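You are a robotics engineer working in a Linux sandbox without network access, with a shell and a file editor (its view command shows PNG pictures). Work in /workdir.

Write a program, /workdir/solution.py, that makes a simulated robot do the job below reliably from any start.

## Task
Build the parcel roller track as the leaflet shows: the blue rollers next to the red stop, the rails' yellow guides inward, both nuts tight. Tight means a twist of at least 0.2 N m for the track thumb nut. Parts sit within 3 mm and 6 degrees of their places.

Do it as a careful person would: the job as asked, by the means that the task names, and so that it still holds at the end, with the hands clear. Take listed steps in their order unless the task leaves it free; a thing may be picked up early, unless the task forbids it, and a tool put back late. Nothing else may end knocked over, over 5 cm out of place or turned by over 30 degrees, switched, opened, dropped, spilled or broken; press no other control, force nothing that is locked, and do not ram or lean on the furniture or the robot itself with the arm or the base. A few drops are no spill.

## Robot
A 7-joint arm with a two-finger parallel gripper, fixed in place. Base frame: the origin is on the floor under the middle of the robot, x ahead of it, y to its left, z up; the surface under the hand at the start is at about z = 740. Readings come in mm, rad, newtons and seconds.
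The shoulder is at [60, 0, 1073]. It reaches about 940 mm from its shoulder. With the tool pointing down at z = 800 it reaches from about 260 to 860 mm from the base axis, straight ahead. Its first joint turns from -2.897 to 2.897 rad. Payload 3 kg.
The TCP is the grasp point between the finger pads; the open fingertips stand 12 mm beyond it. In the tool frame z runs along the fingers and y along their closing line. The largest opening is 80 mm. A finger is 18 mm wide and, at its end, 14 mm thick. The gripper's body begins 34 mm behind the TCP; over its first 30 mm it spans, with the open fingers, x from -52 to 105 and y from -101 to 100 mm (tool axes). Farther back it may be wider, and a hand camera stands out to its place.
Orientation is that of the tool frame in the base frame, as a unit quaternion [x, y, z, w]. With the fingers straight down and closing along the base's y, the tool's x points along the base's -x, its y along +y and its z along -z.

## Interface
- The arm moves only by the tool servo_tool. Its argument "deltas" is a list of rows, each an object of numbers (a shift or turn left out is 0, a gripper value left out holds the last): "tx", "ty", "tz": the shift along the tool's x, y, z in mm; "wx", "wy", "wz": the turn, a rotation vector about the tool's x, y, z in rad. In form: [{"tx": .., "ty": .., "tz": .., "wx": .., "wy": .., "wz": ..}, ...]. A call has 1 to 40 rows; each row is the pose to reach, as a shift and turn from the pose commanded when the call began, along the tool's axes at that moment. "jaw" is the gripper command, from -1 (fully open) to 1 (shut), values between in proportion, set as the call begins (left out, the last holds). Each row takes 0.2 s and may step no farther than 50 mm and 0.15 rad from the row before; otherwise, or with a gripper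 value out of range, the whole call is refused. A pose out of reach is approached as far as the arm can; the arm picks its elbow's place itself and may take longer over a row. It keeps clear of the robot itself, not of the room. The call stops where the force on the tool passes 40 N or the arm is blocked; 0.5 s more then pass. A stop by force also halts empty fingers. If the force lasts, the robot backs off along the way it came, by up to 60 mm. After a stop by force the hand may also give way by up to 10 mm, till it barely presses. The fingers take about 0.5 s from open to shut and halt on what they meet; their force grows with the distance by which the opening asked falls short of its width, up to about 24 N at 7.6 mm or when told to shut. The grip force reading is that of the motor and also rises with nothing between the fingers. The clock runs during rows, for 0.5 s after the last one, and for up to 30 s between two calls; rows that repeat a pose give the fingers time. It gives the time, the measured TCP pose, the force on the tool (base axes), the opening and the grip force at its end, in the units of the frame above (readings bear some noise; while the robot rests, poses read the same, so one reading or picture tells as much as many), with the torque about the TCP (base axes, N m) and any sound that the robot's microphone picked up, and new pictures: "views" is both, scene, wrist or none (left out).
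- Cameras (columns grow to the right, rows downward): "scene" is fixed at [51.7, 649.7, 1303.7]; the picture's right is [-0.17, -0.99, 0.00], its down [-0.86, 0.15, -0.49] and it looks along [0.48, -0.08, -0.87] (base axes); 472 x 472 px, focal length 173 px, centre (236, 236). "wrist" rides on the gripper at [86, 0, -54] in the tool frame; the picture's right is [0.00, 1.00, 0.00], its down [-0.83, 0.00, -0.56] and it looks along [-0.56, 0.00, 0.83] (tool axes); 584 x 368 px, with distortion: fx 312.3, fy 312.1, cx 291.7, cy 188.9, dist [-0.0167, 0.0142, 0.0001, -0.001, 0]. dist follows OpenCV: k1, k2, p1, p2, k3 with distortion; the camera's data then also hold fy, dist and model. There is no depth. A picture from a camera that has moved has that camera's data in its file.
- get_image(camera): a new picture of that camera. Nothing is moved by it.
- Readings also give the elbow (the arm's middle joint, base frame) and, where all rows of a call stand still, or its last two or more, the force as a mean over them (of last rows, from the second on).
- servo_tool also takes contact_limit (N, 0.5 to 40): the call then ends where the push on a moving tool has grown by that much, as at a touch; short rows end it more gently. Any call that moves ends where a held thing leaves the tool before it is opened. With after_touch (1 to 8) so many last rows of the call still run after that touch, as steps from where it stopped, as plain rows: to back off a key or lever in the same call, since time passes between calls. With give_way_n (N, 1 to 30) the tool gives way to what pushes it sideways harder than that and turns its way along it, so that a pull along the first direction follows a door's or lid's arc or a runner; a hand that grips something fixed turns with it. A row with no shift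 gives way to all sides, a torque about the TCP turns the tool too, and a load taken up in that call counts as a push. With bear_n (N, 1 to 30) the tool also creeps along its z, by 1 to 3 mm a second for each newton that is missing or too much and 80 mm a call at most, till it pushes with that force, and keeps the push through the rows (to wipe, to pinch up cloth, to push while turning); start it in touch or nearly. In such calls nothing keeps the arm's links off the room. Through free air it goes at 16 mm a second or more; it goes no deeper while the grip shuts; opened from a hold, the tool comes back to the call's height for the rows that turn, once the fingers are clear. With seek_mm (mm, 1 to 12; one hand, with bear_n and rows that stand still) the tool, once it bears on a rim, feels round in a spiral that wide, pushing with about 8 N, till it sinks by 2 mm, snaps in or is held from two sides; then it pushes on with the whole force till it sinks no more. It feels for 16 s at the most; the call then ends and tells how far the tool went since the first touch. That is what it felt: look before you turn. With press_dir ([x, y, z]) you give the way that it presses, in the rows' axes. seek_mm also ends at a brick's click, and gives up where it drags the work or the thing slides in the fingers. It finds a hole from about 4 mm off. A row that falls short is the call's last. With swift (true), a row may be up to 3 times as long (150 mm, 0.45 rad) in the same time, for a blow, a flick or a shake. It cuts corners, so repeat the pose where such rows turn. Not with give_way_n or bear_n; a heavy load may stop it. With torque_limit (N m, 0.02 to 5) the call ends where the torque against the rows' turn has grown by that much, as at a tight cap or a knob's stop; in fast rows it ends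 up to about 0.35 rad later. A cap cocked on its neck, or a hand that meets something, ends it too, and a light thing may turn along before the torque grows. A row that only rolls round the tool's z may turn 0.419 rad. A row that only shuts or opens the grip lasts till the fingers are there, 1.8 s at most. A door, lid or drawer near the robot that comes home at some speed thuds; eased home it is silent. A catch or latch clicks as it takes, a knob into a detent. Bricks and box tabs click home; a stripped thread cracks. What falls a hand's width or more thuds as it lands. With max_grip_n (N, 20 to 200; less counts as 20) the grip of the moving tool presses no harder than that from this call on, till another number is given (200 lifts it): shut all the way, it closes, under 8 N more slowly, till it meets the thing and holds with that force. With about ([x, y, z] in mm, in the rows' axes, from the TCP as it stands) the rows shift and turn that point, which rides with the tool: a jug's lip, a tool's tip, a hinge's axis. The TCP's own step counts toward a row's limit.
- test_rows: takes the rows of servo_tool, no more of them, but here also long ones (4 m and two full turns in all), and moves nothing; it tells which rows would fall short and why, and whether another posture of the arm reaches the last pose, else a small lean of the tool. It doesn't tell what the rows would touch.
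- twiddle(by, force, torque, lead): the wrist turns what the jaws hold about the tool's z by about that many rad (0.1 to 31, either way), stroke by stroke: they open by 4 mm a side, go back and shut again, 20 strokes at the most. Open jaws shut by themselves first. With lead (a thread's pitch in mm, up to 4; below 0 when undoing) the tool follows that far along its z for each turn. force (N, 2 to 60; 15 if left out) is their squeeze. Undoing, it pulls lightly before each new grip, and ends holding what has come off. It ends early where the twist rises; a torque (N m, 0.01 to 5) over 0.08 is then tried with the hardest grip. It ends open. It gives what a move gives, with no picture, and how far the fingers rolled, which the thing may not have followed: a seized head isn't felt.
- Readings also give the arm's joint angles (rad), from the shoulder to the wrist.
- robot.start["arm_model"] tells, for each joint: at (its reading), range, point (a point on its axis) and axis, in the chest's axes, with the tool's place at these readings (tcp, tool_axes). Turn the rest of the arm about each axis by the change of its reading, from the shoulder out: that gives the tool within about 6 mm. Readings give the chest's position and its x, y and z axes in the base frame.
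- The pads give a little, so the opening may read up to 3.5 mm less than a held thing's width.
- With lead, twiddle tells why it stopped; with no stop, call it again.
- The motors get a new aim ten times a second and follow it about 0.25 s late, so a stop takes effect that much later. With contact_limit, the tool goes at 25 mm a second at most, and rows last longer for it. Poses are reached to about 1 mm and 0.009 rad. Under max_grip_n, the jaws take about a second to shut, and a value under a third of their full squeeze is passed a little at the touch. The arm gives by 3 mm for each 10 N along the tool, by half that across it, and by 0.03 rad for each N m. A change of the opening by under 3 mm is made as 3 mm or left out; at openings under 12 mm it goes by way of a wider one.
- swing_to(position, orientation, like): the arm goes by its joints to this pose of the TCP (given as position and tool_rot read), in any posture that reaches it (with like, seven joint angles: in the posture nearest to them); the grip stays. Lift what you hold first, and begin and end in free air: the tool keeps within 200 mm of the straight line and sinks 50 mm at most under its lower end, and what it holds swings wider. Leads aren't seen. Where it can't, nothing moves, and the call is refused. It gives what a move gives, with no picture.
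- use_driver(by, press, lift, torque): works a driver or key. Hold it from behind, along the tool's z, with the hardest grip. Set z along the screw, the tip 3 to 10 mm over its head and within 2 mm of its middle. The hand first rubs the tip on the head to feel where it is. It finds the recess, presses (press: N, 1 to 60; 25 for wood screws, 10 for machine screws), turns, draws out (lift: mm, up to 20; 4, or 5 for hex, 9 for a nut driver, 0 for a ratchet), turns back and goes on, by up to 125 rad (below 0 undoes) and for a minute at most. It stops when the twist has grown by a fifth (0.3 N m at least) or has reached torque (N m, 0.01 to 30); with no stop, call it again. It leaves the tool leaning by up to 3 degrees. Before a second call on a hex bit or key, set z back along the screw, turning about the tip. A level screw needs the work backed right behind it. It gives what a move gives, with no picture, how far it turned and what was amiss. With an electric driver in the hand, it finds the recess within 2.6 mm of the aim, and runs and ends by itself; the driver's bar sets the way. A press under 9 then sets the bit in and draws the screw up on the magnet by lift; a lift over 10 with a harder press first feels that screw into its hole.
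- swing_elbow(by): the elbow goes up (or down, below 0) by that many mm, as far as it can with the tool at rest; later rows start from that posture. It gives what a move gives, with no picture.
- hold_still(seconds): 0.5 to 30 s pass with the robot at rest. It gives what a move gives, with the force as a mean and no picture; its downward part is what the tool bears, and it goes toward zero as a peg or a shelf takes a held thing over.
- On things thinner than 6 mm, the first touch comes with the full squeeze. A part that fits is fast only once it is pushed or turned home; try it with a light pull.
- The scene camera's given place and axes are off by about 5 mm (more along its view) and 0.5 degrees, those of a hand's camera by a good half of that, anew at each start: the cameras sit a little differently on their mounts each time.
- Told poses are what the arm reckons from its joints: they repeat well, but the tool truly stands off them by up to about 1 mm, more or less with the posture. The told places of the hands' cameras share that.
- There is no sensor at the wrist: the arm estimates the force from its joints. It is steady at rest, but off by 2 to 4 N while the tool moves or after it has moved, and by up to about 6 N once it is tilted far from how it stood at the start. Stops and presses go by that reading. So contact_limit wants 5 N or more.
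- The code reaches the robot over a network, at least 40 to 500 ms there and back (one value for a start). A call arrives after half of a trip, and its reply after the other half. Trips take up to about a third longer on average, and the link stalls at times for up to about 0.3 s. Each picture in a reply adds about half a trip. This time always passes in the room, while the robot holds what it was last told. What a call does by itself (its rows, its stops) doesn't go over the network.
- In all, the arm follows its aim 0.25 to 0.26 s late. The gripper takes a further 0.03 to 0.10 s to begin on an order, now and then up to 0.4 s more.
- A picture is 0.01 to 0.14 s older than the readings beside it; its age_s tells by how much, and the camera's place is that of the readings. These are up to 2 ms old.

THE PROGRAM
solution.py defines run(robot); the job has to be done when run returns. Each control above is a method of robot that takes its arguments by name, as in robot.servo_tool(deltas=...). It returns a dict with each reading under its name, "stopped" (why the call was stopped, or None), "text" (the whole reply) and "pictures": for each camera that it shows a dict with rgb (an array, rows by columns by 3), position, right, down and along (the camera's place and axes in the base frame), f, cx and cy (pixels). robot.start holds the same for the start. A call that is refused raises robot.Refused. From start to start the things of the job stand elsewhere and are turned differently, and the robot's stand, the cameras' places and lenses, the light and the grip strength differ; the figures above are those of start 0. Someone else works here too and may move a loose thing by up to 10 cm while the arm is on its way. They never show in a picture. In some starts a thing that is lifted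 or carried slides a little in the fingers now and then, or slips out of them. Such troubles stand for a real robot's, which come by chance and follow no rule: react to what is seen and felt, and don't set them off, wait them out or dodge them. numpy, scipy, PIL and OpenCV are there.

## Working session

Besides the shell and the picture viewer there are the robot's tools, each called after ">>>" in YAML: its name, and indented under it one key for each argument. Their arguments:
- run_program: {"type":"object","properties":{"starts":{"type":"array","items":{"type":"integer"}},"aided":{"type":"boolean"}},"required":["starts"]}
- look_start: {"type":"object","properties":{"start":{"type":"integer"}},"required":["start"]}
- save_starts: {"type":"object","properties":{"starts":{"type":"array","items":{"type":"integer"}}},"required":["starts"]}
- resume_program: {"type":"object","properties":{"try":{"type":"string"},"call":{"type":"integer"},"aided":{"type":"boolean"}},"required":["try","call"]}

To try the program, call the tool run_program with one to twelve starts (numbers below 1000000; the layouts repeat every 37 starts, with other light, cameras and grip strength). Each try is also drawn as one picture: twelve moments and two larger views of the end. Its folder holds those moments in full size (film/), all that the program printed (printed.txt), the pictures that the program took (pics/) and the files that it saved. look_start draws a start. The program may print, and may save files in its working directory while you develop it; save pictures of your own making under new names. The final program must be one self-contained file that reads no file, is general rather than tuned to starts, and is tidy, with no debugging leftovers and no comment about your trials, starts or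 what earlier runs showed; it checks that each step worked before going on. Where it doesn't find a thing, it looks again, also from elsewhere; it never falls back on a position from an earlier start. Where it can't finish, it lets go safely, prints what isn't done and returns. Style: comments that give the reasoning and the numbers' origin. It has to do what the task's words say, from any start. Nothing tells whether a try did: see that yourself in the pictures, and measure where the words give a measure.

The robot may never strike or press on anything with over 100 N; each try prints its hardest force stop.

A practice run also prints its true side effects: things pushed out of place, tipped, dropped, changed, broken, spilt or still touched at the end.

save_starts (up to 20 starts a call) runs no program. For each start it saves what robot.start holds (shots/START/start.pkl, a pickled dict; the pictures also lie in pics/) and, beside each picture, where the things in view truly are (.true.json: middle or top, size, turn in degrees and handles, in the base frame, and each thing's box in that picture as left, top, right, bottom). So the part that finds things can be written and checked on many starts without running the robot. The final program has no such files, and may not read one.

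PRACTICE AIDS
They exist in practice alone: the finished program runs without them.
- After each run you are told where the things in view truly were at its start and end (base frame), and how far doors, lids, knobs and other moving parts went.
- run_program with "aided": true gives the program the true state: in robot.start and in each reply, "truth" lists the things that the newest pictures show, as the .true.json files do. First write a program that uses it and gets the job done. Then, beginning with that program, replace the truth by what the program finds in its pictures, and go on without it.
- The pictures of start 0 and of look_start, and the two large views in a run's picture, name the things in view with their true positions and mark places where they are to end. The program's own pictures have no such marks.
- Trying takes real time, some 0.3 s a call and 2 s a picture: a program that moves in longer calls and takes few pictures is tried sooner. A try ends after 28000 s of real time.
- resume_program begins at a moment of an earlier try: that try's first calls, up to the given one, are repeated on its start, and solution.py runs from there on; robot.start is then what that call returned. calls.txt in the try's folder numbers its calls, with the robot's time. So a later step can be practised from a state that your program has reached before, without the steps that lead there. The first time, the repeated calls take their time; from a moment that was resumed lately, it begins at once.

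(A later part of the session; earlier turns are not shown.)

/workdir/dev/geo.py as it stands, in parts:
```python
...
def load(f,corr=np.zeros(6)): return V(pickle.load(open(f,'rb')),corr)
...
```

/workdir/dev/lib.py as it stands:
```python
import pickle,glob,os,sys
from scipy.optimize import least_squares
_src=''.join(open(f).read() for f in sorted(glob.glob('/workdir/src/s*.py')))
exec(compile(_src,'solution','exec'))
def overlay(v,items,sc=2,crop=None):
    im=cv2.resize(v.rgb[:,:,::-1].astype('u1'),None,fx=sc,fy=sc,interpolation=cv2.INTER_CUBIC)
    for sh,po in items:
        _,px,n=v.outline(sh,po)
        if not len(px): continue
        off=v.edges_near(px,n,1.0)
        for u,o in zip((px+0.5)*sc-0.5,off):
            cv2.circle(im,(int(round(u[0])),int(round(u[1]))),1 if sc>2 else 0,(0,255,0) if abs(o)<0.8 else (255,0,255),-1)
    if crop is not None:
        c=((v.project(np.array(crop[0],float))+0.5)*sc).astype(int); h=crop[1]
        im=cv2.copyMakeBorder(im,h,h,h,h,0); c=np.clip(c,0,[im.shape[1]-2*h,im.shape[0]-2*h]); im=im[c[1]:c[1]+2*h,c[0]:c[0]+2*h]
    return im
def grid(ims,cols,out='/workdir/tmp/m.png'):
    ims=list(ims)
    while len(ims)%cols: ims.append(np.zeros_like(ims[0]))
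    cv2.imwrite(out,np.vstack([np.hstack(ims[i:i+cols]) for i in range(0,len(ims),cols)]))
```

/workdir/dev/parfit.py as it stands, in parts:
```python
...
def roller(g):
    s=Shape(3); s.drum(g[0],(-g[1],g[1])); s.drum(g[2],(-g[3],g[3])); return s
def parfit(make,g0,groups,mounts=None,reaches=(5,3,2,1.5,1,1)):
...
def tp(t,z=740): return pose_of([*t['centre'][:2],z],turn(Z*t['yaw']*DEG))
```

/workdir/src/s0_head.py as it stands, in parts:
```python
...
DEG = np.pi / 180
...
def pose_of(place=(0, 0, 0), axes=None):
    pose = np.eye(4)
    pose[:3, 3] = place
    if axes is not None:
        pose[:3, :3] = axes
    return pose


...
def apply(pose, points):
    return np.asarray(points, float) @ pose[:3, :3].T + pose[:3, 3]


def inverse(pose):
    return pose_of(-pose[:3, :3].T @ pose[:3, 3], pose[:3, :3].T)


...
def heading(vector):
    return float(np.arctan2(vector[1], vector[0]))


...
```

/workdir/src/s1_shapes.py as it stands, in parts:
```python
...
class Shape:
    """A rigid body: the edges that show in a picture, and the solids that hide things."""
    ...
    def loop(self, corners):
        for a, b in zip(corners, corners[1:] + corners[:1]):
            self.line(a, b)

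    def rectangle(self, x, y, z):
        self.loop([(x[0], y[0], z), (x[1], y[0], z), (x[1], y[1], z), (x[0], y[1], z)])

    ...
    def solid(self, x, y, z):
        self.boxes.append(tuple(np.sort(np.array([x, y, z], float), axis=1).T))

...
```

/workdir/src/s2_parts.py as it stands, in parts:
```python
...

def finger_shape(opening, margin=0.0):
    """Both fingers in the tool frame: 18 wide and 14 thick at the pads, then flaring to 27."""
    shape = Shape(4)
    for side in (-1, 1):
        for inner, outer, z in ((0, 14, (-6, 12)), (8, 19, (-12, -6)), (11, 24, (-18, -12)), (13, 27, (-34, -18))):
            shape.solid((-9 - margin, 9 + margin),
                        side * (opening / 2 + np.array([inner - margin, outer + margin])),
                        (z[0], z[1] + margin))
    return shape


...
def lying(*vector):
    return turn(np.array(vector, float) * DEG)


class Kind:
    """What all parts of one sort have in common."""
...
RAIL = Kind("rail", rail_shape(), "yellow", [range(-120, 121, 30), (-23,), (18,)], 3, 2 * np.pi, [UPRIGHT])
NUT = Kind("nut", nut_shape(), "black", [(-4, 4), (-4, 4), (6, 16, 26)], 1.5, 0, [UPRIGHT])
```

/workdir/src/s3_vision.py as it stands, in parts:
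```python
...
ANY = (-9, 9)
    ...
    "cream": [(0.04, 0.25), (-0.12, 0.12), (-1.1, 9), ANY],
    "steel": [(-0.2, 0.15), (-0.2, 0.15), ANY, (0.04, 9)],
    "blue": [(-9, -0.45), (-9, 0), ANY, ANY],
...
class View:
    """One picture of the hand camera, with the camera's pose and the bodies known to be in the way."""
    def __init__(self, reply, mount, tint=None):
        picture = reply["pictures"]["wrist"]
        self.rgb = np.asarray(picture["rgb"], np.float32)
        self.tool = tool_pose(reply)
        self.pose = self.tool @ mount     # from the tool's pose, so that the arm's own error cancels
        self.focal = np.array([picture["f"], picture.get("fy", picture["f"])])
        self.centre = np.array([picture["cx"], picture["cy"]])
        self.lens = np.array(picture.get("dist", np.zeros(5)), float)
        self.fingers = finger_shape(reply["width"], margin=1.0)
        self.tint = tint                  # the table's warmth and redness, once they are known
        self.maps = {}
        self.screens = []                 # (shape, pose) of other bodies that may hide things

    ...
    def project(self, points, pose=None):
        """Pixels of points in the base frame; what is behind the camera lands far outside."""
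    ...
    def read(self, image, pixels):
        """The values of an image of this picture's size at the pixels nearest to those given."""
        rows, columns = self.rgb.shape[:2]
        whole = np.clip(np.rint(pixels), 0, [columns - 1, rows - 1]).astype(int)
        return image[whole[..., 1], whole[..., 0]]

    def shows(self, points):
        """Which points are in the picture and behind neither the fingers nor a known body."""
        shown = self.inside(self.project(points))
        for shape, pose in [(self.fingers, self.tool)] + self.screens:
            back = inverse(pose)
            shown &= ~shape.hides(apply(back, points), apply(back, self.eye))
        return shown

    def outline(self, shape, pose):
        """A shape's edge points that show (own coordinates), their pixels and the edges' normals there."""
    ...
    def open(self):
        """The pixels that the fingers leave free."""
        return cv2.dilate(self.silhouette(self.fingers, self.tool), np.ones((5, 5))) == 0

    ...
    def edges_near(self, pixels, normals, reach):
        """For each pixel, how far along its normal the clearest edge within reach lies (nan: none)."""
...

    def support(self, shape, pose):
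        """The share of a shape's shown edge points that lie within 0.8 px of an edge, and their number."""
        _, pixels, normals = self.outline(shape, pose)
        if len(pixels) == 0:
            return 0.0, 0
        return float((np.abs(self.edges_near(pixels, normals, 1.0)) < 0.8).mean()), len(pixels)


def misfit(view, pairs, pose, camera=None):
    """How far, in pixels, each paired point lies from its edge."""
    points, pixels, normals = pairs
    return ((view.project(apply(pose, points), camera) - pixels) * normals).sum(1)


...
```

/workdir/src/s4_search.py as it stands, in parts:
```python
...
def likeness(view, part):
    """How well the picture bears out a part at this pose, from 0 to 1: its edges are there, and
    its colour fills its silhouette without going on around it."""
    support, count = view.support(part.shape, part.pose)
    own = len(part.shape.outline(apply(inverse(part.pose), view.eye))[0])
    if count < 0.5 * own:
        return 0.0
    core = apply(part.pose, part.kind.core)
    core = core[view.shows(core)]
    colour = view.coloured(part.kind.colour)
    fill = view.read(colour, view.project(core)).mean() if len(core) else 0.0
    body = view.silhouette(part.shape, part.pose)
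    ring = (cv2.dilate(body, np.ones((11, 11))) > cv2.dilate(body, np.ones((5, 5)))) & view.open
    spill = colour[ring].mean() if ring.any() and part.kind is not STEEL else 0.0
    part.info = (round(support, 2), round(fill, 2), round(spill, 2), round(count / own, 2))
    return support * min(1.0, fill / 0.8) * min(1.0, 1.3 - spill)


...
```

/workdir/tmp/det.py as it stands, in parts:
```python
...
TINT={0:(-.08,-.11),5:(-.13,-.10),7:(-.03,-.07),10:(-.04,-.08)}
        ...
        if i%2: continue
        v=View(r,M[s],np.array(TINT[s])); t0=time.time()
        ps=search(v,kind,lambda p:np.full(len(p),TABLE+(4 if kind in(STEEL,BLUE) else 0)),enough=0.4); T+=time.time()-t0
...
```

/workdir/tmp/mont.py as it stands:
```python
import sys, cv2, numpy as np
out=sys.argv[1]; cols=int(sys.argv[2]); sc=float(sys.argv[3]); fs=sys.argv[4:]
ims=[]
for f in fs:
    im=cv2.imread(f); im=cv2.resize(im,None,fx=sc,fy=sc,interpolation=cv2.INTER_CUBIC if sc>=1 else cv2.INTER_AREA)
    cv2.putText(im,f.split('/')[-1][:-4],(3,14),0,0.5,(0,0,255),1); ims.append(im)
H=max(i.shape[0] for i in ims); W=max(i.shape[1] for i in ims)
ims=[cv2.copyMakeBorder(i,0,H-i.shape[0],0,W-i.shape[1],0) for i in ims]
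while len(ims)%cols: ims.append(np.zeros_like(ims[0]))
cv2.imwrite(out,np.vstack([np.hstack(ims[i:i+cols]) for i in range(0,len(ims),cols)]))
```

>>> run_program:
  starts: [16,11,1,21,3,29]
  aided: true

```text
start 16: the program ran to its end; ended at 6 s after 3 calls; force stops 0; side effects: none; picture: runs/012_start16/film.png
truly, at the start (base frame, mm): track frame middle [677.0, 177.0, 769.0], turned -76.0 degrees; bearing block middle [463.0, -45.0, 751.0], turned -70.0 degrees; bearing block middle [425.0, -59.0, 751.0], turned -112.0 degrees; bearing block middle [436.0, -110.0, 751.0], turned -62.0 degrees; bearing block middle [470.0, -118.0, 751.0], turned -82.0 degrees; bearing block middle [502.0, -75.0, 751.0], turned -101.0 degrees; bearing block middle [509.0, -7.0, 751.0], turned -99.0 degrees; bearing block middle [664.0, -34.0, 751.0], turned -116.0 degrees; bearing block middle [582.0, -81.0, 751.0], turned -72.0 degrees; bearing block middle [635.0, -74.0, 751.0], turned -99.0 degrees; steel roller middle [598.0, 481.0, 759.0], turned 2.0 degrees; steel roller middle [654.0, 484.0, 759.0], turned 2.0 degrees; steel roller middle [766.0, 488.0, 759.0], turned 2.0 degrees; blue brake roller middle [542.0, 479.0, 759.0], turned 2.0 degrees; blue brake roller middle [710.0, 486.0, 759.0], turned 2.0 degrees; guide rail middle [451.0, 150.0, 751.0], turned -90.0 degrees
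truly, at the end (base frame, mm): track frame middle [677.0, 177.0, 769.0], turned -76.0 degrees; bearing block middle [664.0, -34.0, 751.0], turned -116.0 degrees; steel roller middle [598.0, 481.0, 759.0], turned 2.0 degrees; steel roller middle [654.0, 484.0, 759.0], turned 2.0 degrees; steel roller middle [766.0, 488.0, 759.0], turned 2.0 degrees; blue brake roller middle [542.0, 479.0, 759.0], turned 2.0 degrees; blue brake roller middle [710.0, 486.0, 759.0], turned 2.0 degrees; guide rail middle [451.0, 150.0, 751.0], turned -90.0 degrees; guide rail middle [507.0, 159.0, 751.0], turned -88.0 degrees; track thumb nut middle [823.0, -39.0, 756.0], turned -120.0 degrees; ribbed board middle [654.0, 484.0, 745.0], turned -88.0 degrees

start 11: the program ran to its end; ended at 7 s after 3 calls; force stops 0; side effects: none; picture: runs/012_start11/film.png
truly, at the start (base frame, mm): track frame middle [370.0, 595.0, 769.0], turned -56.0 degrees; bearing block middle [358.0, 304.0, 751.0], turned -63.0 degrees; bearing block middle [506.0, 250.0, 751.0], turned -61.0 degrees; bearing block middle [472.0, 201.0, 751.0], turned -73.0 degrees; bearing block middle [373.0, 338.0, 751.0], turned -51.0 degrees; bearing block middle [375.0, 248.0, 751.0], turned -32.0 degrees; bearing block middle [392.0, 205.0, 751.0], turned -59.0 degrees; bearing block middle [542.0, 421.0, 751.0], turned -45.0 degrees; bearing block middle [311.0, 317.0, 751.0], turned -55.0 degrees; bearing block middle [488.0, 307.0, 751.0], turned -72.0 degrees; bearing block middle [437.0, 399.0, 751.0], turned -44.0 degrees; steel roller middle [116.0, 723.0, 759.0], turned 55.0 degrees; steel roller middle [148.0, 769.0, 759.0], turned 55.0 degrees; steel roller middle [212.0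, 860.0, 759.0], turned 55.0 degrees; blue brake roller middle [84.0, 677.0, 759.0], turned 55.0 degrees; blue brake roller middle [180.0, 814.0, 759.0], turned 55.0 degrees
truly, at the end (base frame, mm): track frame middle [370.0, 595.0, 769.0], turned -56.0 degrees; bearing block middle [506.0, 250.0, 751.0], turned -61.0 degrees; bearing block middle [373.0, 338.0, 751.0], turned -51.0 degrees; bearing block middle [542.0, 421.0, 751.0], turned -45.0 degrees; bearing block middle [488.0, 307.0, 751.0], turned -72.0 degrees; bearing block middle [437.0, 399.0, 751.0], turned -44.0 degrees; steel roller middle [116.0, 723.0, 759.0], turned 55.0 degrees; steel roller middle [148.0, 769.0, 759.0], turned 55.0 degrees; steel roller middle [212.0, 860.0, 759.0], turned 55.0 degrees; blue brake roller middle [84.0, 677.0, 759.0], turned 55.0 degrees; blue brake roller middle [180.0, 814.0, 759.0], turned 55.0 degrees; guide rail middle [171.0, 469.0, 751.0], turned -42.0 degrees; guide rail middle [240.0, 493.0, 751.0], turned -48.0 degrees; red end stop middle [519.0, 341.0, 771.0], turned 69.0 degrees; track thumb nut middle [504.0, 444.0, 756.0], turned -67.0 degrees; track thumb nut middle [606.0, 365.0, 756.0], turned -58.0 degrees

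start 1: the program ran to its end; ended at 6 s after 3 calls; force stops 0; side effects: none; picture: runs/012_start1/film.png
truly, at the start (base frame, mm): track frame middle [355.0, 606.0, 769.0], turned -59.0 degrees; bearing block middle [342.0, 328.0, 751.0], turned -40.0 degrees; bearing block middle [511.0, 256.0, 751.0], turned -70.0 degrees; bearing block middle [391.0, 358.0, 751.0], turned -33.0 degrees; bearing block middle [411.0, 313.0, 751.0], turned -62.0 degrees; bearing block middle [414.0, 213.0, 751.0], turned -30.0 degrees; bearing block middle [425.0, 367.0, 751.0], turned -43.0 degrees; bearing block middle [457.0, 321.0, 751.0], turned -48.0 degrees; bearing block middle [577.0, 389.0, 751.0], turned -62.0 degrees; bearing block middle [434.0, 410.0, 751.0], turned -42.0 degrees; steel roller middle [99.0, 757.0, 759.0], turned 32.0 degrees; steel roller middle [146.0, 786.0, 759.0], turned 32.0 degrees; steel roller middle [242.0, 845.0, 759.0], turned 32.0 degrees; blue brake roller middle [51.0, 727.0, 759.0], turned 32.0 degrees; blue brake roller middle [194.0, 816.0, 759.0], turned 32.0 degrees; guide rail middle [201.0, 424.0, 751.0], turned -42.0 degrees
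truly, at the end (base frame, mm): track frame middle [355.0, 606.0, 769.0], turned -59.0 degrees; bearing block middle [342.0, 328.0, 751.0], turned -40.0 degrees; bearing block middle [511.0, 256.0, 751.0], turned -70.0 degrees; bearing block middle [391.0, 358.0, 751.0], turned -33.0 degrees; bearing block middle [414.0, 213.0, 751.0], turned -30.0 degrees; bearing block middle [425.0, 367.0, 751.0], turned -43.0 degrees; bearing block middle [434.0, 410.0, 751.0], turned -42.0 degrees; steel roller middle [99.0, 757.0, 759.0], turned 32.0 degrees; steel roller middle [146.0, 786.0, 759.0], turned 32.0 degrees; steel roller middle [242.0, 845.0, 759.0], turned 32.0 degrees; blue brake roller middle [51.0, 727.0, 759.0], turned 32.0 degrees; blue brake roller middle [194.0, 816.0, 759.0], turned 32.0 degrees; guide rail middle [201.0, 424.0, 751.0], turned -42.0 degrees; guide rail middle [239.0, 471.0, 751.0], turned -45.0 degrees; red end stop middle [513.0, 347.0, 771.0], turned 40.0 degrees; track thumb nut middle [504.0, 435.0, 756.0], turned -17.0 degrees

start 21: the program ran to its end; ended at 8 s after 3 calls; force stops 0; side effects: none; picture: runs/012_start21/film.png
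truly, at the start (base frame, mm): track frame middle [351.0, 572.0, 769.0], turned -40.0 degrees; bearing block middle [372.0, 362.0, 751.0], turned -54.0 degrees; bearing block middle [417.0, 335.0, 751.0], turned -47.0 degrees; bearing block middle [547.0, 290.0, 751.0], turned -10.0 degrees; bearing block middle [426.0, 369.0, 751.0], turned -61.0 degrees; bearing block middle [453.0, 302.0, 751.0], turned -31.0 degrees; bearing block middle [501.0, 280.0, 751.0], turned -24.0 degrees; bearing block middle [462.0, 428.0, 751.0], turned -42.0 degrees; steel roller middle [113.0, 739.0, 759.0], turned 40.0 degrees; steel roller middle [156.0, 774.0, 759.0], turned 40.0 degrees; steel roller middle [243.0, 846.0, 759.0], turned 40.0 degrees; blue brake roller middle [70.0, 703.0, 759.0], turned 40.0 degrees; blue brake roller middle [199.0, 810.0, 759.0], turned 40.0 degrees; guide rail middle [209.0, 411.0, 751.0], turned -37.0 degrees; guide rail middle [243.0, 483.0, 751.0], turned -45.0 degrees; red end stop middle [573.0, 342.0, 771.0], turned 40.0 degrees
truly, at the end (base frame, mm): track frame middle [351.0, 572.0, 769.0], turned -40.0 degrees; bearing block middle [372.0, 362.0, 751.0], turned -54.0 degrees; bearing block middle [417.0, 335.0, 751.0], turned -47.0 degrees; bearing block middle [426.0, 369.0, 751.0], turned -61.0 degrees; bearing block middle [462.0, 428.0, 751.0], turned -42.0 degrees; steel roller middle [113.0, 739.0, 759.0], turned 40.0 degrees; steel roller middle [156.0, 774.0, 759.0], turned 40.0 degrees; steel roller middle [243.0, 846.0, 759.0], turned 40.0 degrees; blue brake roller middle [70.0, 703.0, 759.0], turned 40.0 degrees; blue brake roller middle [199.0, 810.0, 759.0], turned 40.0 degrees; guide rail middle [209.0,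 411.0, 751.0], turned -37.0 degrees; guide rail middle [243.0, 483.0, 751.0], turned -45.0 degrees; red end stop middle [573.0, 342.0, 771.0], turned 40.0 degrees; track thumb nut middle [518.0, 432.0, 756.0], turned -58.0 degrees; track thumb nut middle [491.0, 369.0, 756.0], turned -11.0 degrees

start 3: the program ran to its end; ended at 7 s after 3 calls; force stops 0; side effects: none; picture: runs/012_start3/film.png
truly, at the start (base frame, mm): track frame middle [348.0, 604.0, 769.0], turned -53.0 degrees; bearing block middle [346.0, 315.0, 751.0], turned -62.0 degrees; bearing block middle [389.0, 266.0, 751.0], turned -62.0 degrees; bearing block middle [397.0, 203.0, 751.0], turned -56.0 degrees; bearing block middle [373.0, 343.0, 751.0], turned -68.0 degrees; bearing block middle [393.0, 307.0, 751.0], turned -41.0 degrees; bearing block middle [454.0, 288.0, 751.0], turned -42.0 degrees; bearing block middle [520.0, 414.0, 751.0], turned -56.0 degrees; bearing block middle [399.0, 383.0, 751.0], turned -80.0 degrees; bearing block middle [448.0, 352.0, 751.0], turned -32.0 degrees; bearing block middle [457.0, 400.0, 751.0], turned -37.0 degrees; steel roller middle [22.0, 697.0, 759.0], turned 42.0 degrees; steel roller middle [64.0, 735.0, 759.0], turned 42.0 degrees; steel roller middle [147.0, 810.0, 759.0], turned 42.0 degrees; blue brake roller middle [-19.0, 659.0, 759.0], turned 42.0 degrees; blue brake roller middle [105.0, 772.0, 759.0], turned 42.0 degrees
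truly, at the end (base frame, mm): track frame middle [348.0, 604.0, 769.0], turned -53.0 degrees; bearing block middle [389.0, 266.0, 751.0], turned -62.0 degrees; bearing block middle [397.0, 203.0, 751.0], turned -56.0 degrees; bearing block middle [373.0, 343.0, 751.0], turned -68.0 degrees; bearing block middle [393.0, 307.0, 751.0], turned -41.0 degrees; bearing block middle [454.0, 288.0, 751.0], turned -42.0 degrees; bearing block middle [399.0, 383.0, 751.0], turned -80.0 degrees; bearing block middle [448.0, 352.0, 751.0], turned -32.0 degrees; bearing block middle [457.0, 400.0, 751.0], turned -37.0 degrees; steel roller middle [22.0, 697.0, 759.0], turned 42.0 degrees; steel roller middle [64.0, 735.0, 759.0], turned 42.0 degrees; steel roller middle [147.0, 810.0, 759.0], turned 42.0 degrees; blue brake roller middle [-19.0, 659.0, 759.0], turned 42.0 degrees; blue brake roller middle [105.0, 772.0, 759.0], turned 42.0 degrees; guide rail middle [199.0, 404.0, 751.0], turned -49.0 degrees; guide rail middle [252.0, 467.0, 751.0], turned -50.0 degrees

start 29: the program ran to its end; ended at 6 s after 3 calls; force stops 0; side effects: none; picture: runs/012_start29/film.png
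truly, at the start (base frame, mm): track frame middle [701.0, 151.0, 769.0], turned -93.0 degrees; bearing block middle [421.0, -62.0, 751.0], turned -113.0 degrees; bearing block middle [451.0, -2.0, 751.0], turned -86.0 degrees; bearing block middle [462.0, -110.0, 751.0], turned -117.0 degrees; bearing block middle [616.0, -106.0, 751.0], turned -114.0 degrees; bearing block middle [509.0, -27.0, 751.0], turned -79.0 degrees; bearing block middle [503.0, -152.0, 751.0], turned -64.0 degrees; bearing block middle [587.0, -48.0, 751.0], turned -81.0 degrees; bearing block middle [676.0, -25.0, 751.0], turned -108.0 degrees; bearing block middle [469.0, -44.0, 751.0], turned -112.0 degrees; bearing block middle [633.0, -44.0, 751.0], turned -96.0 degrees; steel roller middle [537.0, 446.0, 759.0], turned -16.0 degrees; steel roller middle [590.0, 431.0, 759.0], turned -16.0 degrees; steel roller middle [698.0, 399.0, 759.0], turned -16.0 degrees; blue brake roller middle [483.0, 462.0, 759.0], turned -16.0 degrees; blue brake roller middle [644.0, 415.0, 759.0], turned -16.0 degrees
truly, at the end (base frame, mm): track frame middle [701.0, 151.0, 769.0], turned -93.0 degrees; bearing block middle [587.0, -48.0, 751.0], turned -81.0 degrees; bearing block middle [676.0, -25.0, 751.0], turned -108.0 degrees; bearing block middle [633.0, -44.0, 751.0], turned -96.0 degrees; steel roller middle [537.0, 446.0, 759.0], turned -16.0 degrees; steel roller middle [590.0, 431.0, 759.0], turned -16.0 degrees; steel roller middle [698.0, 399.0, 759.0], turned -16.0 degrees; blue brake roller middle [483.0, 462.0, 759.0], turned -16.0 degrees; blue brake roller middle [644.0, 415.0, 759.0], turned -16.0 degrees; guide rail middle [445.0, 180.0, 751.0], turned -91.0 degrees; guide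 rail middle [539.0, 169.0, 751.0], turned -82.0 degrees; red end stop middle [660.0, -139.0, 771.0], turned 10.0 degrees; track thumb nut middle [733.0, -43.0, 756.0], turned -113.0 degrees; ribbed board middle [590.0, 431.0, 745.0], turned -106.0 degrees
```

```bash
cd /workdir && python tmp/mont.py tmp/m.png 3 0.9 runs/012_start{16,11,1,21,3,29}/pics/00[123]_wrist.png; cat > tmp/q.py <<'E'
exec(open('dev/parfit.py').read())
for d in sorted(glob.glob('runs/012*')):
    allt={(t['name'],tuple(t['centre'])):t for f in glob.glob(d+'/w*.pkl') for t in pickle.load(open(f,'rb'))['truth']}
    F=tp([t for t in allt.values() if t['name']=='track frame'][0])
    print(d,[(t['name'],apply(inverse(F),t['centre']).round().tolist(),t['size'],round(t['yaw']-heading(F[:3,0])/DEG)) for t in allt.values() if 'leaf' in t['name'] or 'nut' in t['name']])
E
python tmp/q.py
```

```text
runs/012_start1 [('track thumb nut', [223.0, 40.0, 16.0], [27.0, 27.0, 32.0], 42)]
runs/012_start11 []
runs/012_start16 [('track thumb nut', [245.0, 89.0, 16.0], [27.0, 27.0, 32.0], -44)]
runs/012_start21 [('track thumb nut', [218.0, 0.0, 16.0], [27.0, 27.0, 32.0], -18), ('track thumb nut', [238.0, -66.0, 16.0], [27.0, 27.0, 32.0], 29)]
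runs/012_start29 [('track thumb nut', [192.0, 42.0, 16.0], [27.0, 27.0, 32.0], -20)]
runs/012_start3 []
```

View /workdir/tmp/m.png

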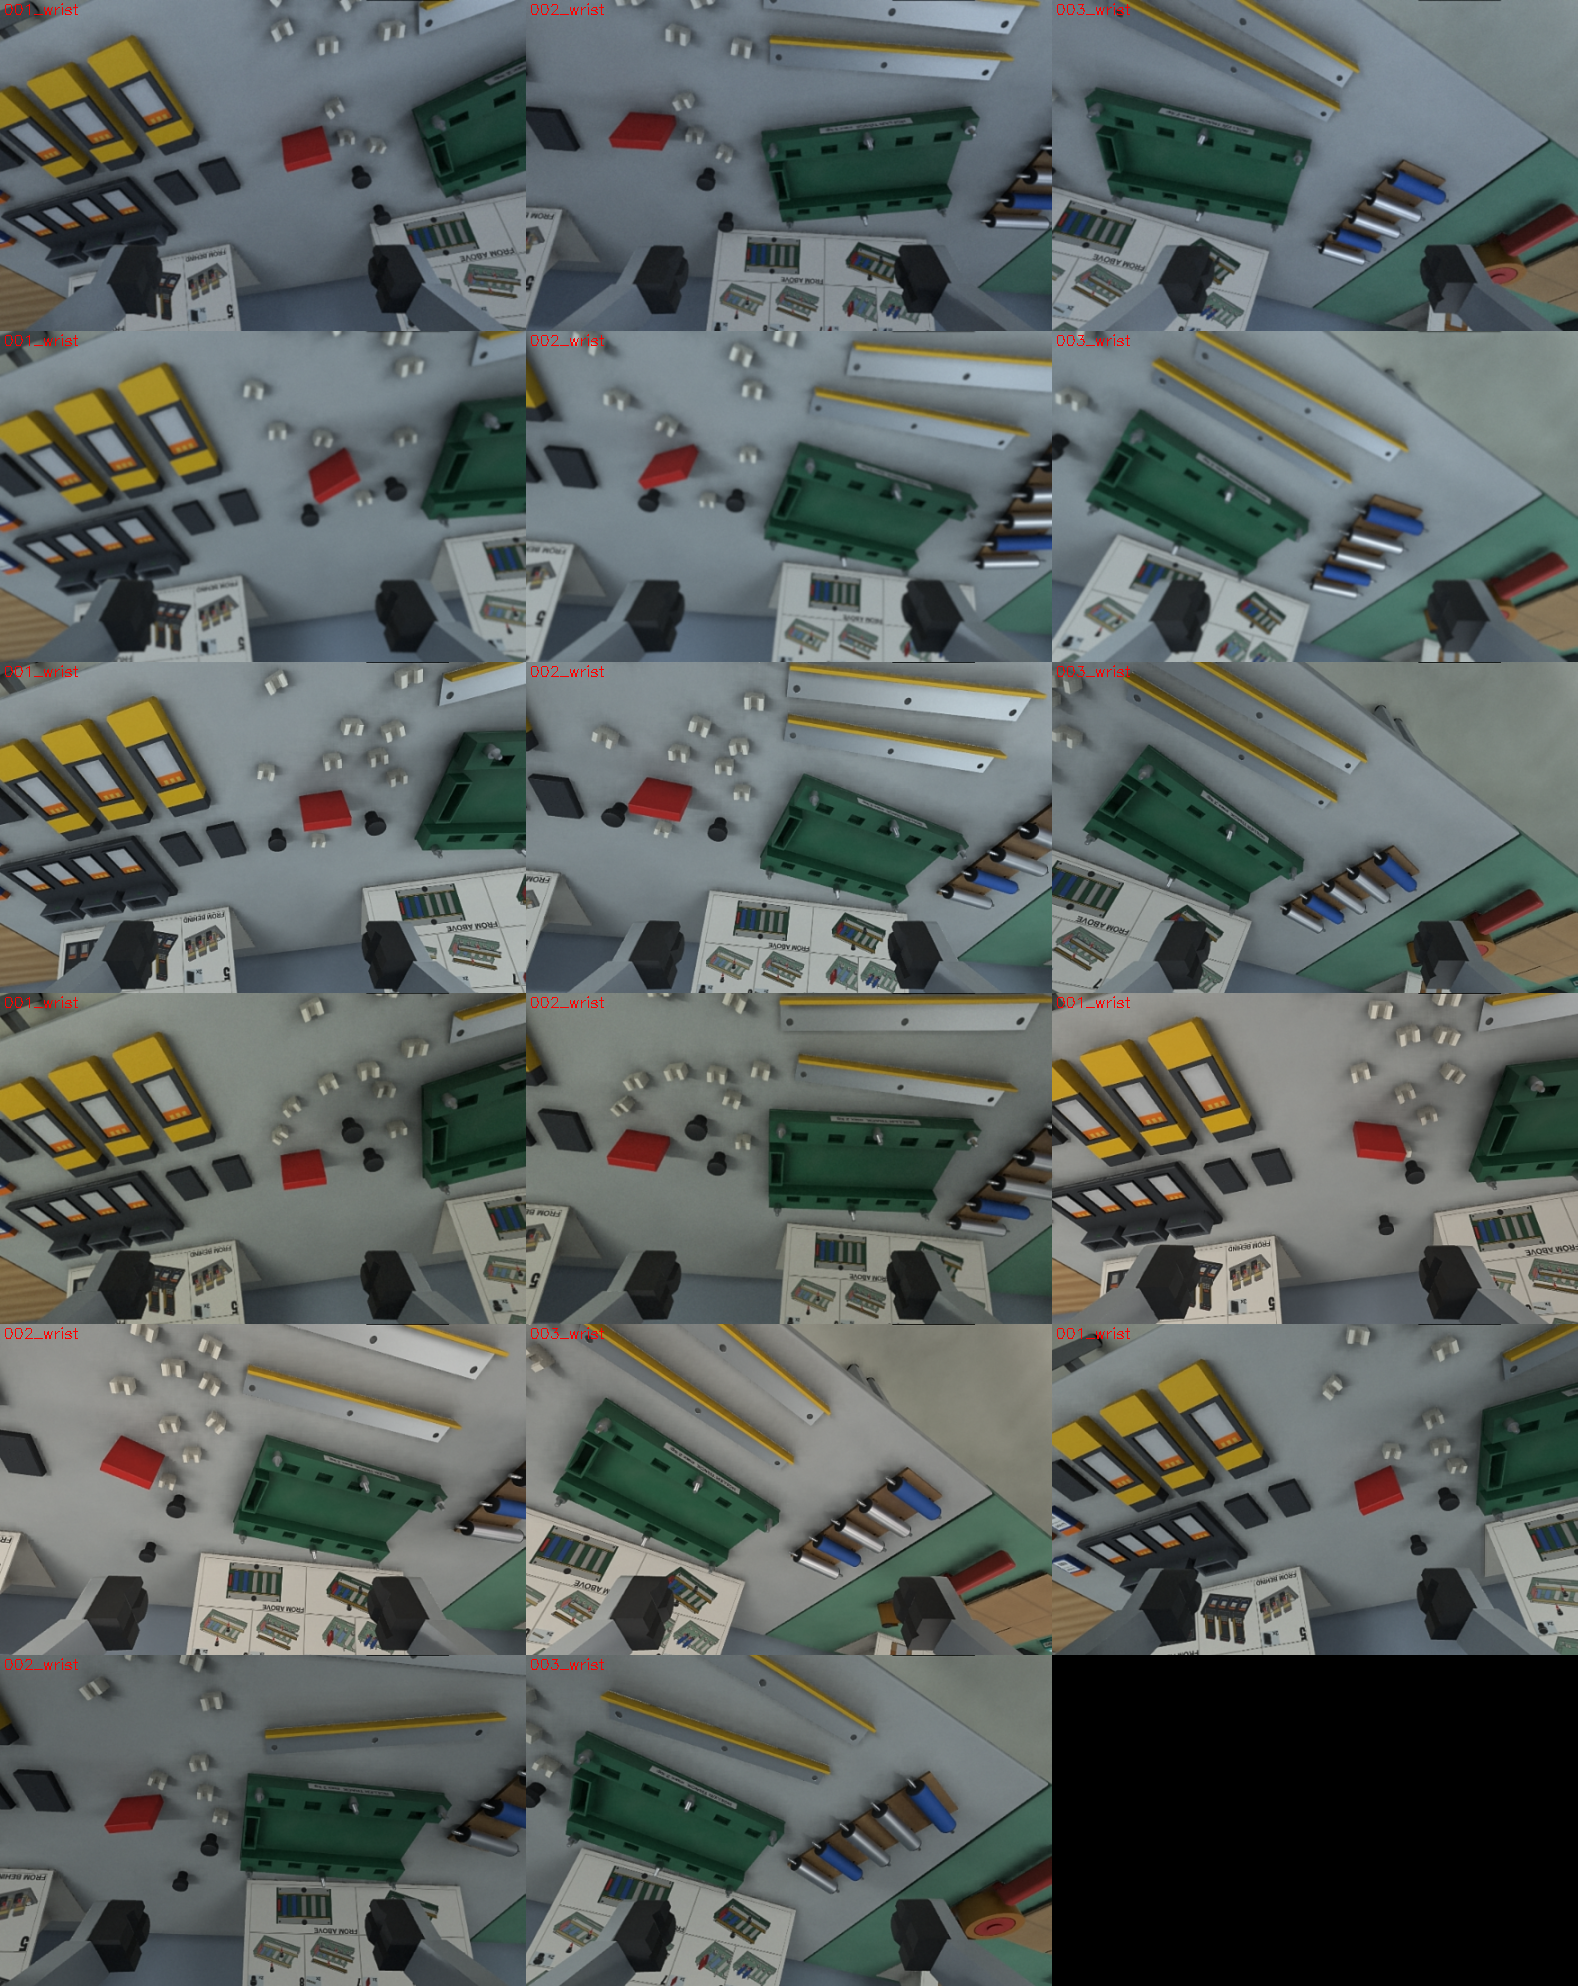

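```bash
cd /workdir && cat > tmp/q.py <<'E'
exec(open('dev/parfit.py').read())
M=pickle.load(open('tmp/mounts.pkl','rb'))
def leaf(g):
    W,a,z0=g; s=Shape(12); L=297; c,n=np.cos(a/57.3),np.sin(a/57.3)
    s.loop([(-W,0,z0),(W,0,z0),(W,L*c,z0+L*n),(-W,L*c,z0+L*n)]); return s
gs=[];ims=[]
for s in (0,5,7):
    t=[t for n,r in R[s] for t in r['truth'] if t['name']=='track leaflet'][0]
    P=tp(t)@pose_of((0,-96,0)); vs=[View(r,M[s]) for n,r in R[s] if n in('frame','roller','parts')]
    gs.append((vs,P,[1,1,0,0,0,1]))
g,P,_=parfit(leaf,[210,63,0],gs,reaches=(10,8,5,3,2,1))
for (vs,p0,_),p in zip(gs,P):
    print(apply(inverse(p0),p[:3,3]))
    ims+=[overlay(vs[k],[(leaf(g),p)],1.3) for k in(0,7)]
    v=vs[0]; v.tint=None
    pts=apply(p,[(x,20*.45,20*.89) for x in range(-200,200,10)]); pts=pts[v.shows(pts)]
    print(np.percentile(v.read(v.tones,v.project(pts)),[10,50,90],axis=0).round(2))
grid(ims,2)
E
python tmp/q.py
```

```text
leaf [210.31, 60.77, 5.0] med 0.19
[-0.42882722  0.16360203  0.        ]
[[-0.04 -0.1   4.89  0.02]
 [-0.02 -0.07  5.31  0.05]
 [-0.02 -0.06  5.37  0.21]]
[ 0.235705   -0.49342698  0.        ]
[[-0.08 -0.08  4.71  0.01]
 [-0.06 -0.06  4.9   0.02]
 [-0.05 -0.05  5.06  0.19]]
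[0.76846657 0.79364559 0.        ]
[[ 0.01 -0.05  4.51  0.01]
 [ 0.02 -0.04  4.87  0.06]
 [ 0.03 -0.02  5.23  0.27]]
```

View /workdir/tmp/m.png

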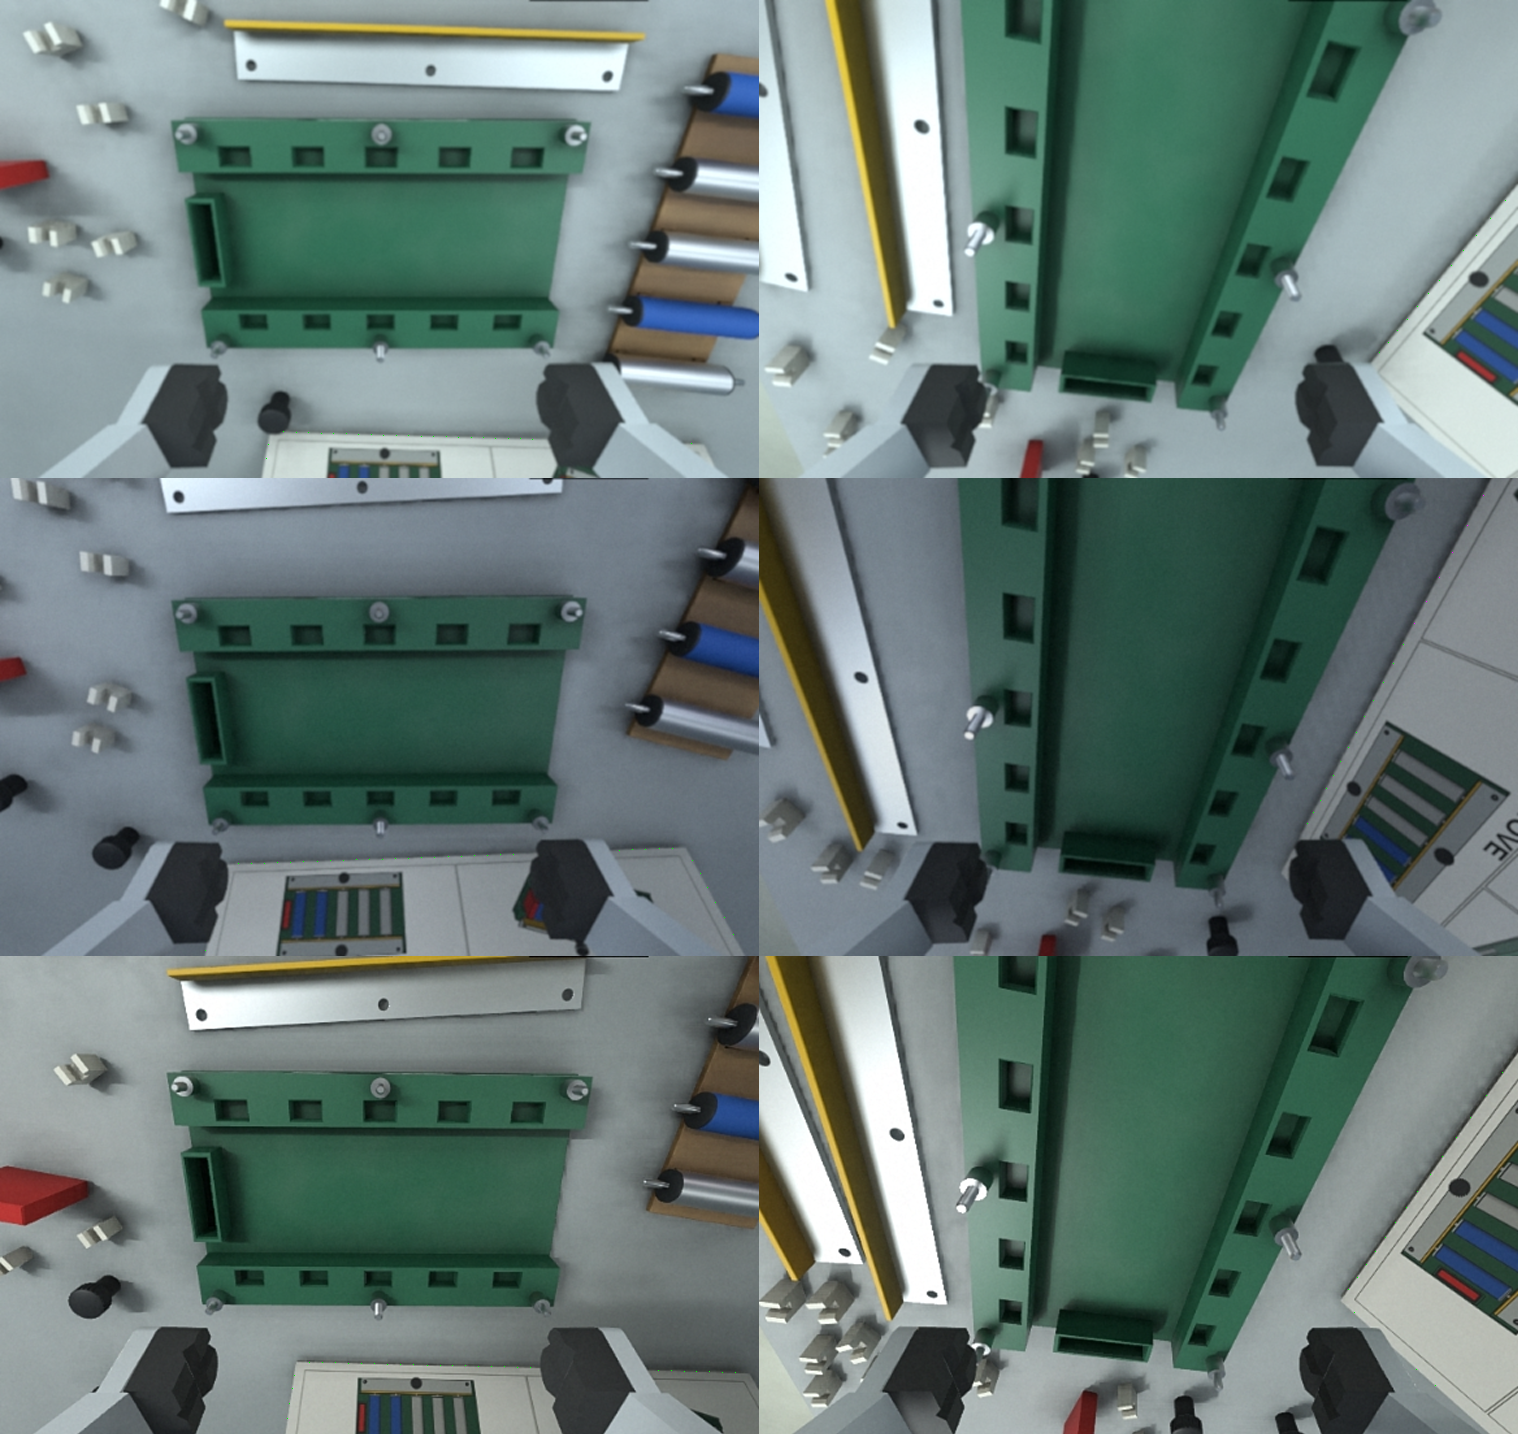

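```bash
cd /workdir && python - <<'E'
s=open('src/s2_parts.py').read()
s=s.replace('''def finger_shape''','''def leaflet_shape():
    """An A3 board; y runs up it and z points out of its face."""
    shape = Shape(8)
    shape.solid((-210, 210), (-3, 297), (-5, 0))
    shape.rectangle((-210, 210), (0, 297), 0)
    return shape


def finger_shape''')
s=s.replace('''NUT = Kind(''','''LEAFLET = Kind("leaflet", leaflet_shape(), "paper", [(-195, -10, 10, 195), (15, 55, 95, 135), (-1,)], 8, 2 * np.pi, [lying(60, 0, 0)])
NUT = Kind(''')
open('src/s2_parts.py','w').write(s)
s=open('src/s3_vision.py').read()
s=s.replace('''    "steel":''','''    "paper": [(0.025, 0.15), (-0.05, 0.12), (-0.8, 9), ANY],
    "steel":''')
a=s.index('    def support'); b=s.index('def misfit')
s=s[:a]+'''    def support(self, shape, pose):
        """The share of a shape's shown edge points that lie within 0.8 px of an edge, and their number.
        Points of a rare direction count more, or two long parallel lines would pass for a roller."""
        _, pixels, normals = self.outline(shape, pose)
        if len(pixels) == 0:
            return 0.0, 0
        alike = (np.abs(normals @ normals.T) > np.cos(20 * DEG)).sum(1)
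        met = np.abs(self.edges_near(pixels, normals, 1.0)) < 0.8
        return float(np.average(met, weights=alike ** -0.6)), len(pixels)


'''+s[b:]
open('src/s3_vision.py','w').write(s)
s=open('src/s4_search.py').read()
s=s.replace('''    if count < 0.5 * own:
        return 0.0
''','''    if count < 0.4 * own:
        return 0.0
''').replace("return support * min(1.0, fill / 0.8) * min(1.0, 1.3 - spill)","return support * min(1.0, fill / 0.8) * min(1.0, 1.3 - spill) * min(1.0, 0.5 + 0.6 * count / own)")
open('src/s4_search.py','w').write(s)
E
python - <<'E'
s=open('/workdir/tmp/det.py').read()
s=s.replace("v=View(r,M[s],np.array(TINT[s])); t0=time.time()","v=View(r,M[s],np.array(TINT[s])); t0=time.time(); v.screens=[(LEAFLET.shape,tp(t)@pose_of((0,-96,5),lying(60,0,0))) for t in [t for n,r in R[s] for t in r['truth'] if t['name']=='track leaflet'][:1]]")
open('/workdir/tmp/det.py','w').write(s)
E
(python tmp/det.py BLOCK,NUT,STOP,FRAME & python tmp/det.py RAIL,BLUE,STEEL; wait) 2>&1 | sed 's/np.float64//g; s/np.float32//g'; python - <<'E'
import cv2,numpy as np
a=[cv2.imread(f'/workdir/tmp/det_{k}.png')[200:n] for k,n in(('block',600),('steel',800),('nut',600),('stop',400),('rail',600))]
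cv2.imwrite('/workdir/tmp/m.png',np.vstack(a))
E
```

```text
rail time/view 0.16 good 29 [0.7  0.76 0.88 0.93 0.98] rough [0.61000001 0.68000001 0.85000002] bad 12 [0.99, 0.98, 0.96, 0.86, 0.74, 0.68, 0.64, 0.54, 0.51, 0.49, 0.44, (0.4)]
blue roller time/view 0.09 good 21 [0.53 0.59 0.72 0.79 0.83] rough [0.68000001 0.75999999 0.86000001] bad 14 [0.94, 0.87, 0.84, 0.82, 0.82, 0.81, 0.8, 0.8, 0.77, 0.74, 0.71, 0.7, 0.66, 0.58]
steel roller time/view 0.58 good 32 [0.71   0.7155 0.7725 0.815  0.87  ] rough [0.61000001 0.69549999 0.89999998] bad 103 [0.88, 0.74, 0.72, 0.71, 0.71, 0.69, 0.69, 0.69, 0.69, 0.67, 0.65, 0.63, 0.62, (0.62), 0.61, 0.61, 0.61, 0.61, 0.6, 0.59, 0.59, (0.58), 0.57, 0.56, 0.55, 0.55, 0.55, 0.55, 0.54, 0.54]
block time/view 0.39 good 197 [0.57  0.728 0.83  0.88  0.94 ] rough [0.47999999 0.61800001 0.81      ] bad 53 [0.98, 0.97, 0.96, 0.95, 0.93, 0.91, 0.88, 0.84, 0.72, (0.68), 0.66, 0.64, 0.63, 0.63, 0.63, (0.62), (0.62), 0.61, 0.61, (0.58), 0.58, (0.58), (0.56), (0.56), 0.55, 0.55, (0.55), (0.53), 0.52, (0.51)]
nut time/view 0.06 good 30 [0.74   0.8035 0.8525 0.88   0.9175] rough [0.74000001 0.76349999 0.86500001] bad 25 [0.97, 0.96, 0.95, 0.95, 0.94, 0.94, 0.94, 0.64, 0.64, 0.57, (0.56), (0.53), 0.52, (0.52), (0.5), 0.5, (0.49), 0.49, 0.47, 0.47, 0.47, (0.47), (0.45), 0.43, 0.43]
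stop time/view 0.06 good 20 [0.6    0.6    0.8375 0.89   0.9525] rough [0.61000001 0.64799998 0.845     ] bad 11 [1.0, 0.93, (0.54), (0.5), (0.47), 0.45, 0.45, (0.44), 0.44, (0.43), (0.41)]
frame time/view 0.87 good 22 [0.43   0.4815 0.65   0.76   0.82  ] rough [0.50999999 0.54350002 0.93000001] bad 5 [0.76, 0.47, 0.47, 0.43, 0.4]
```

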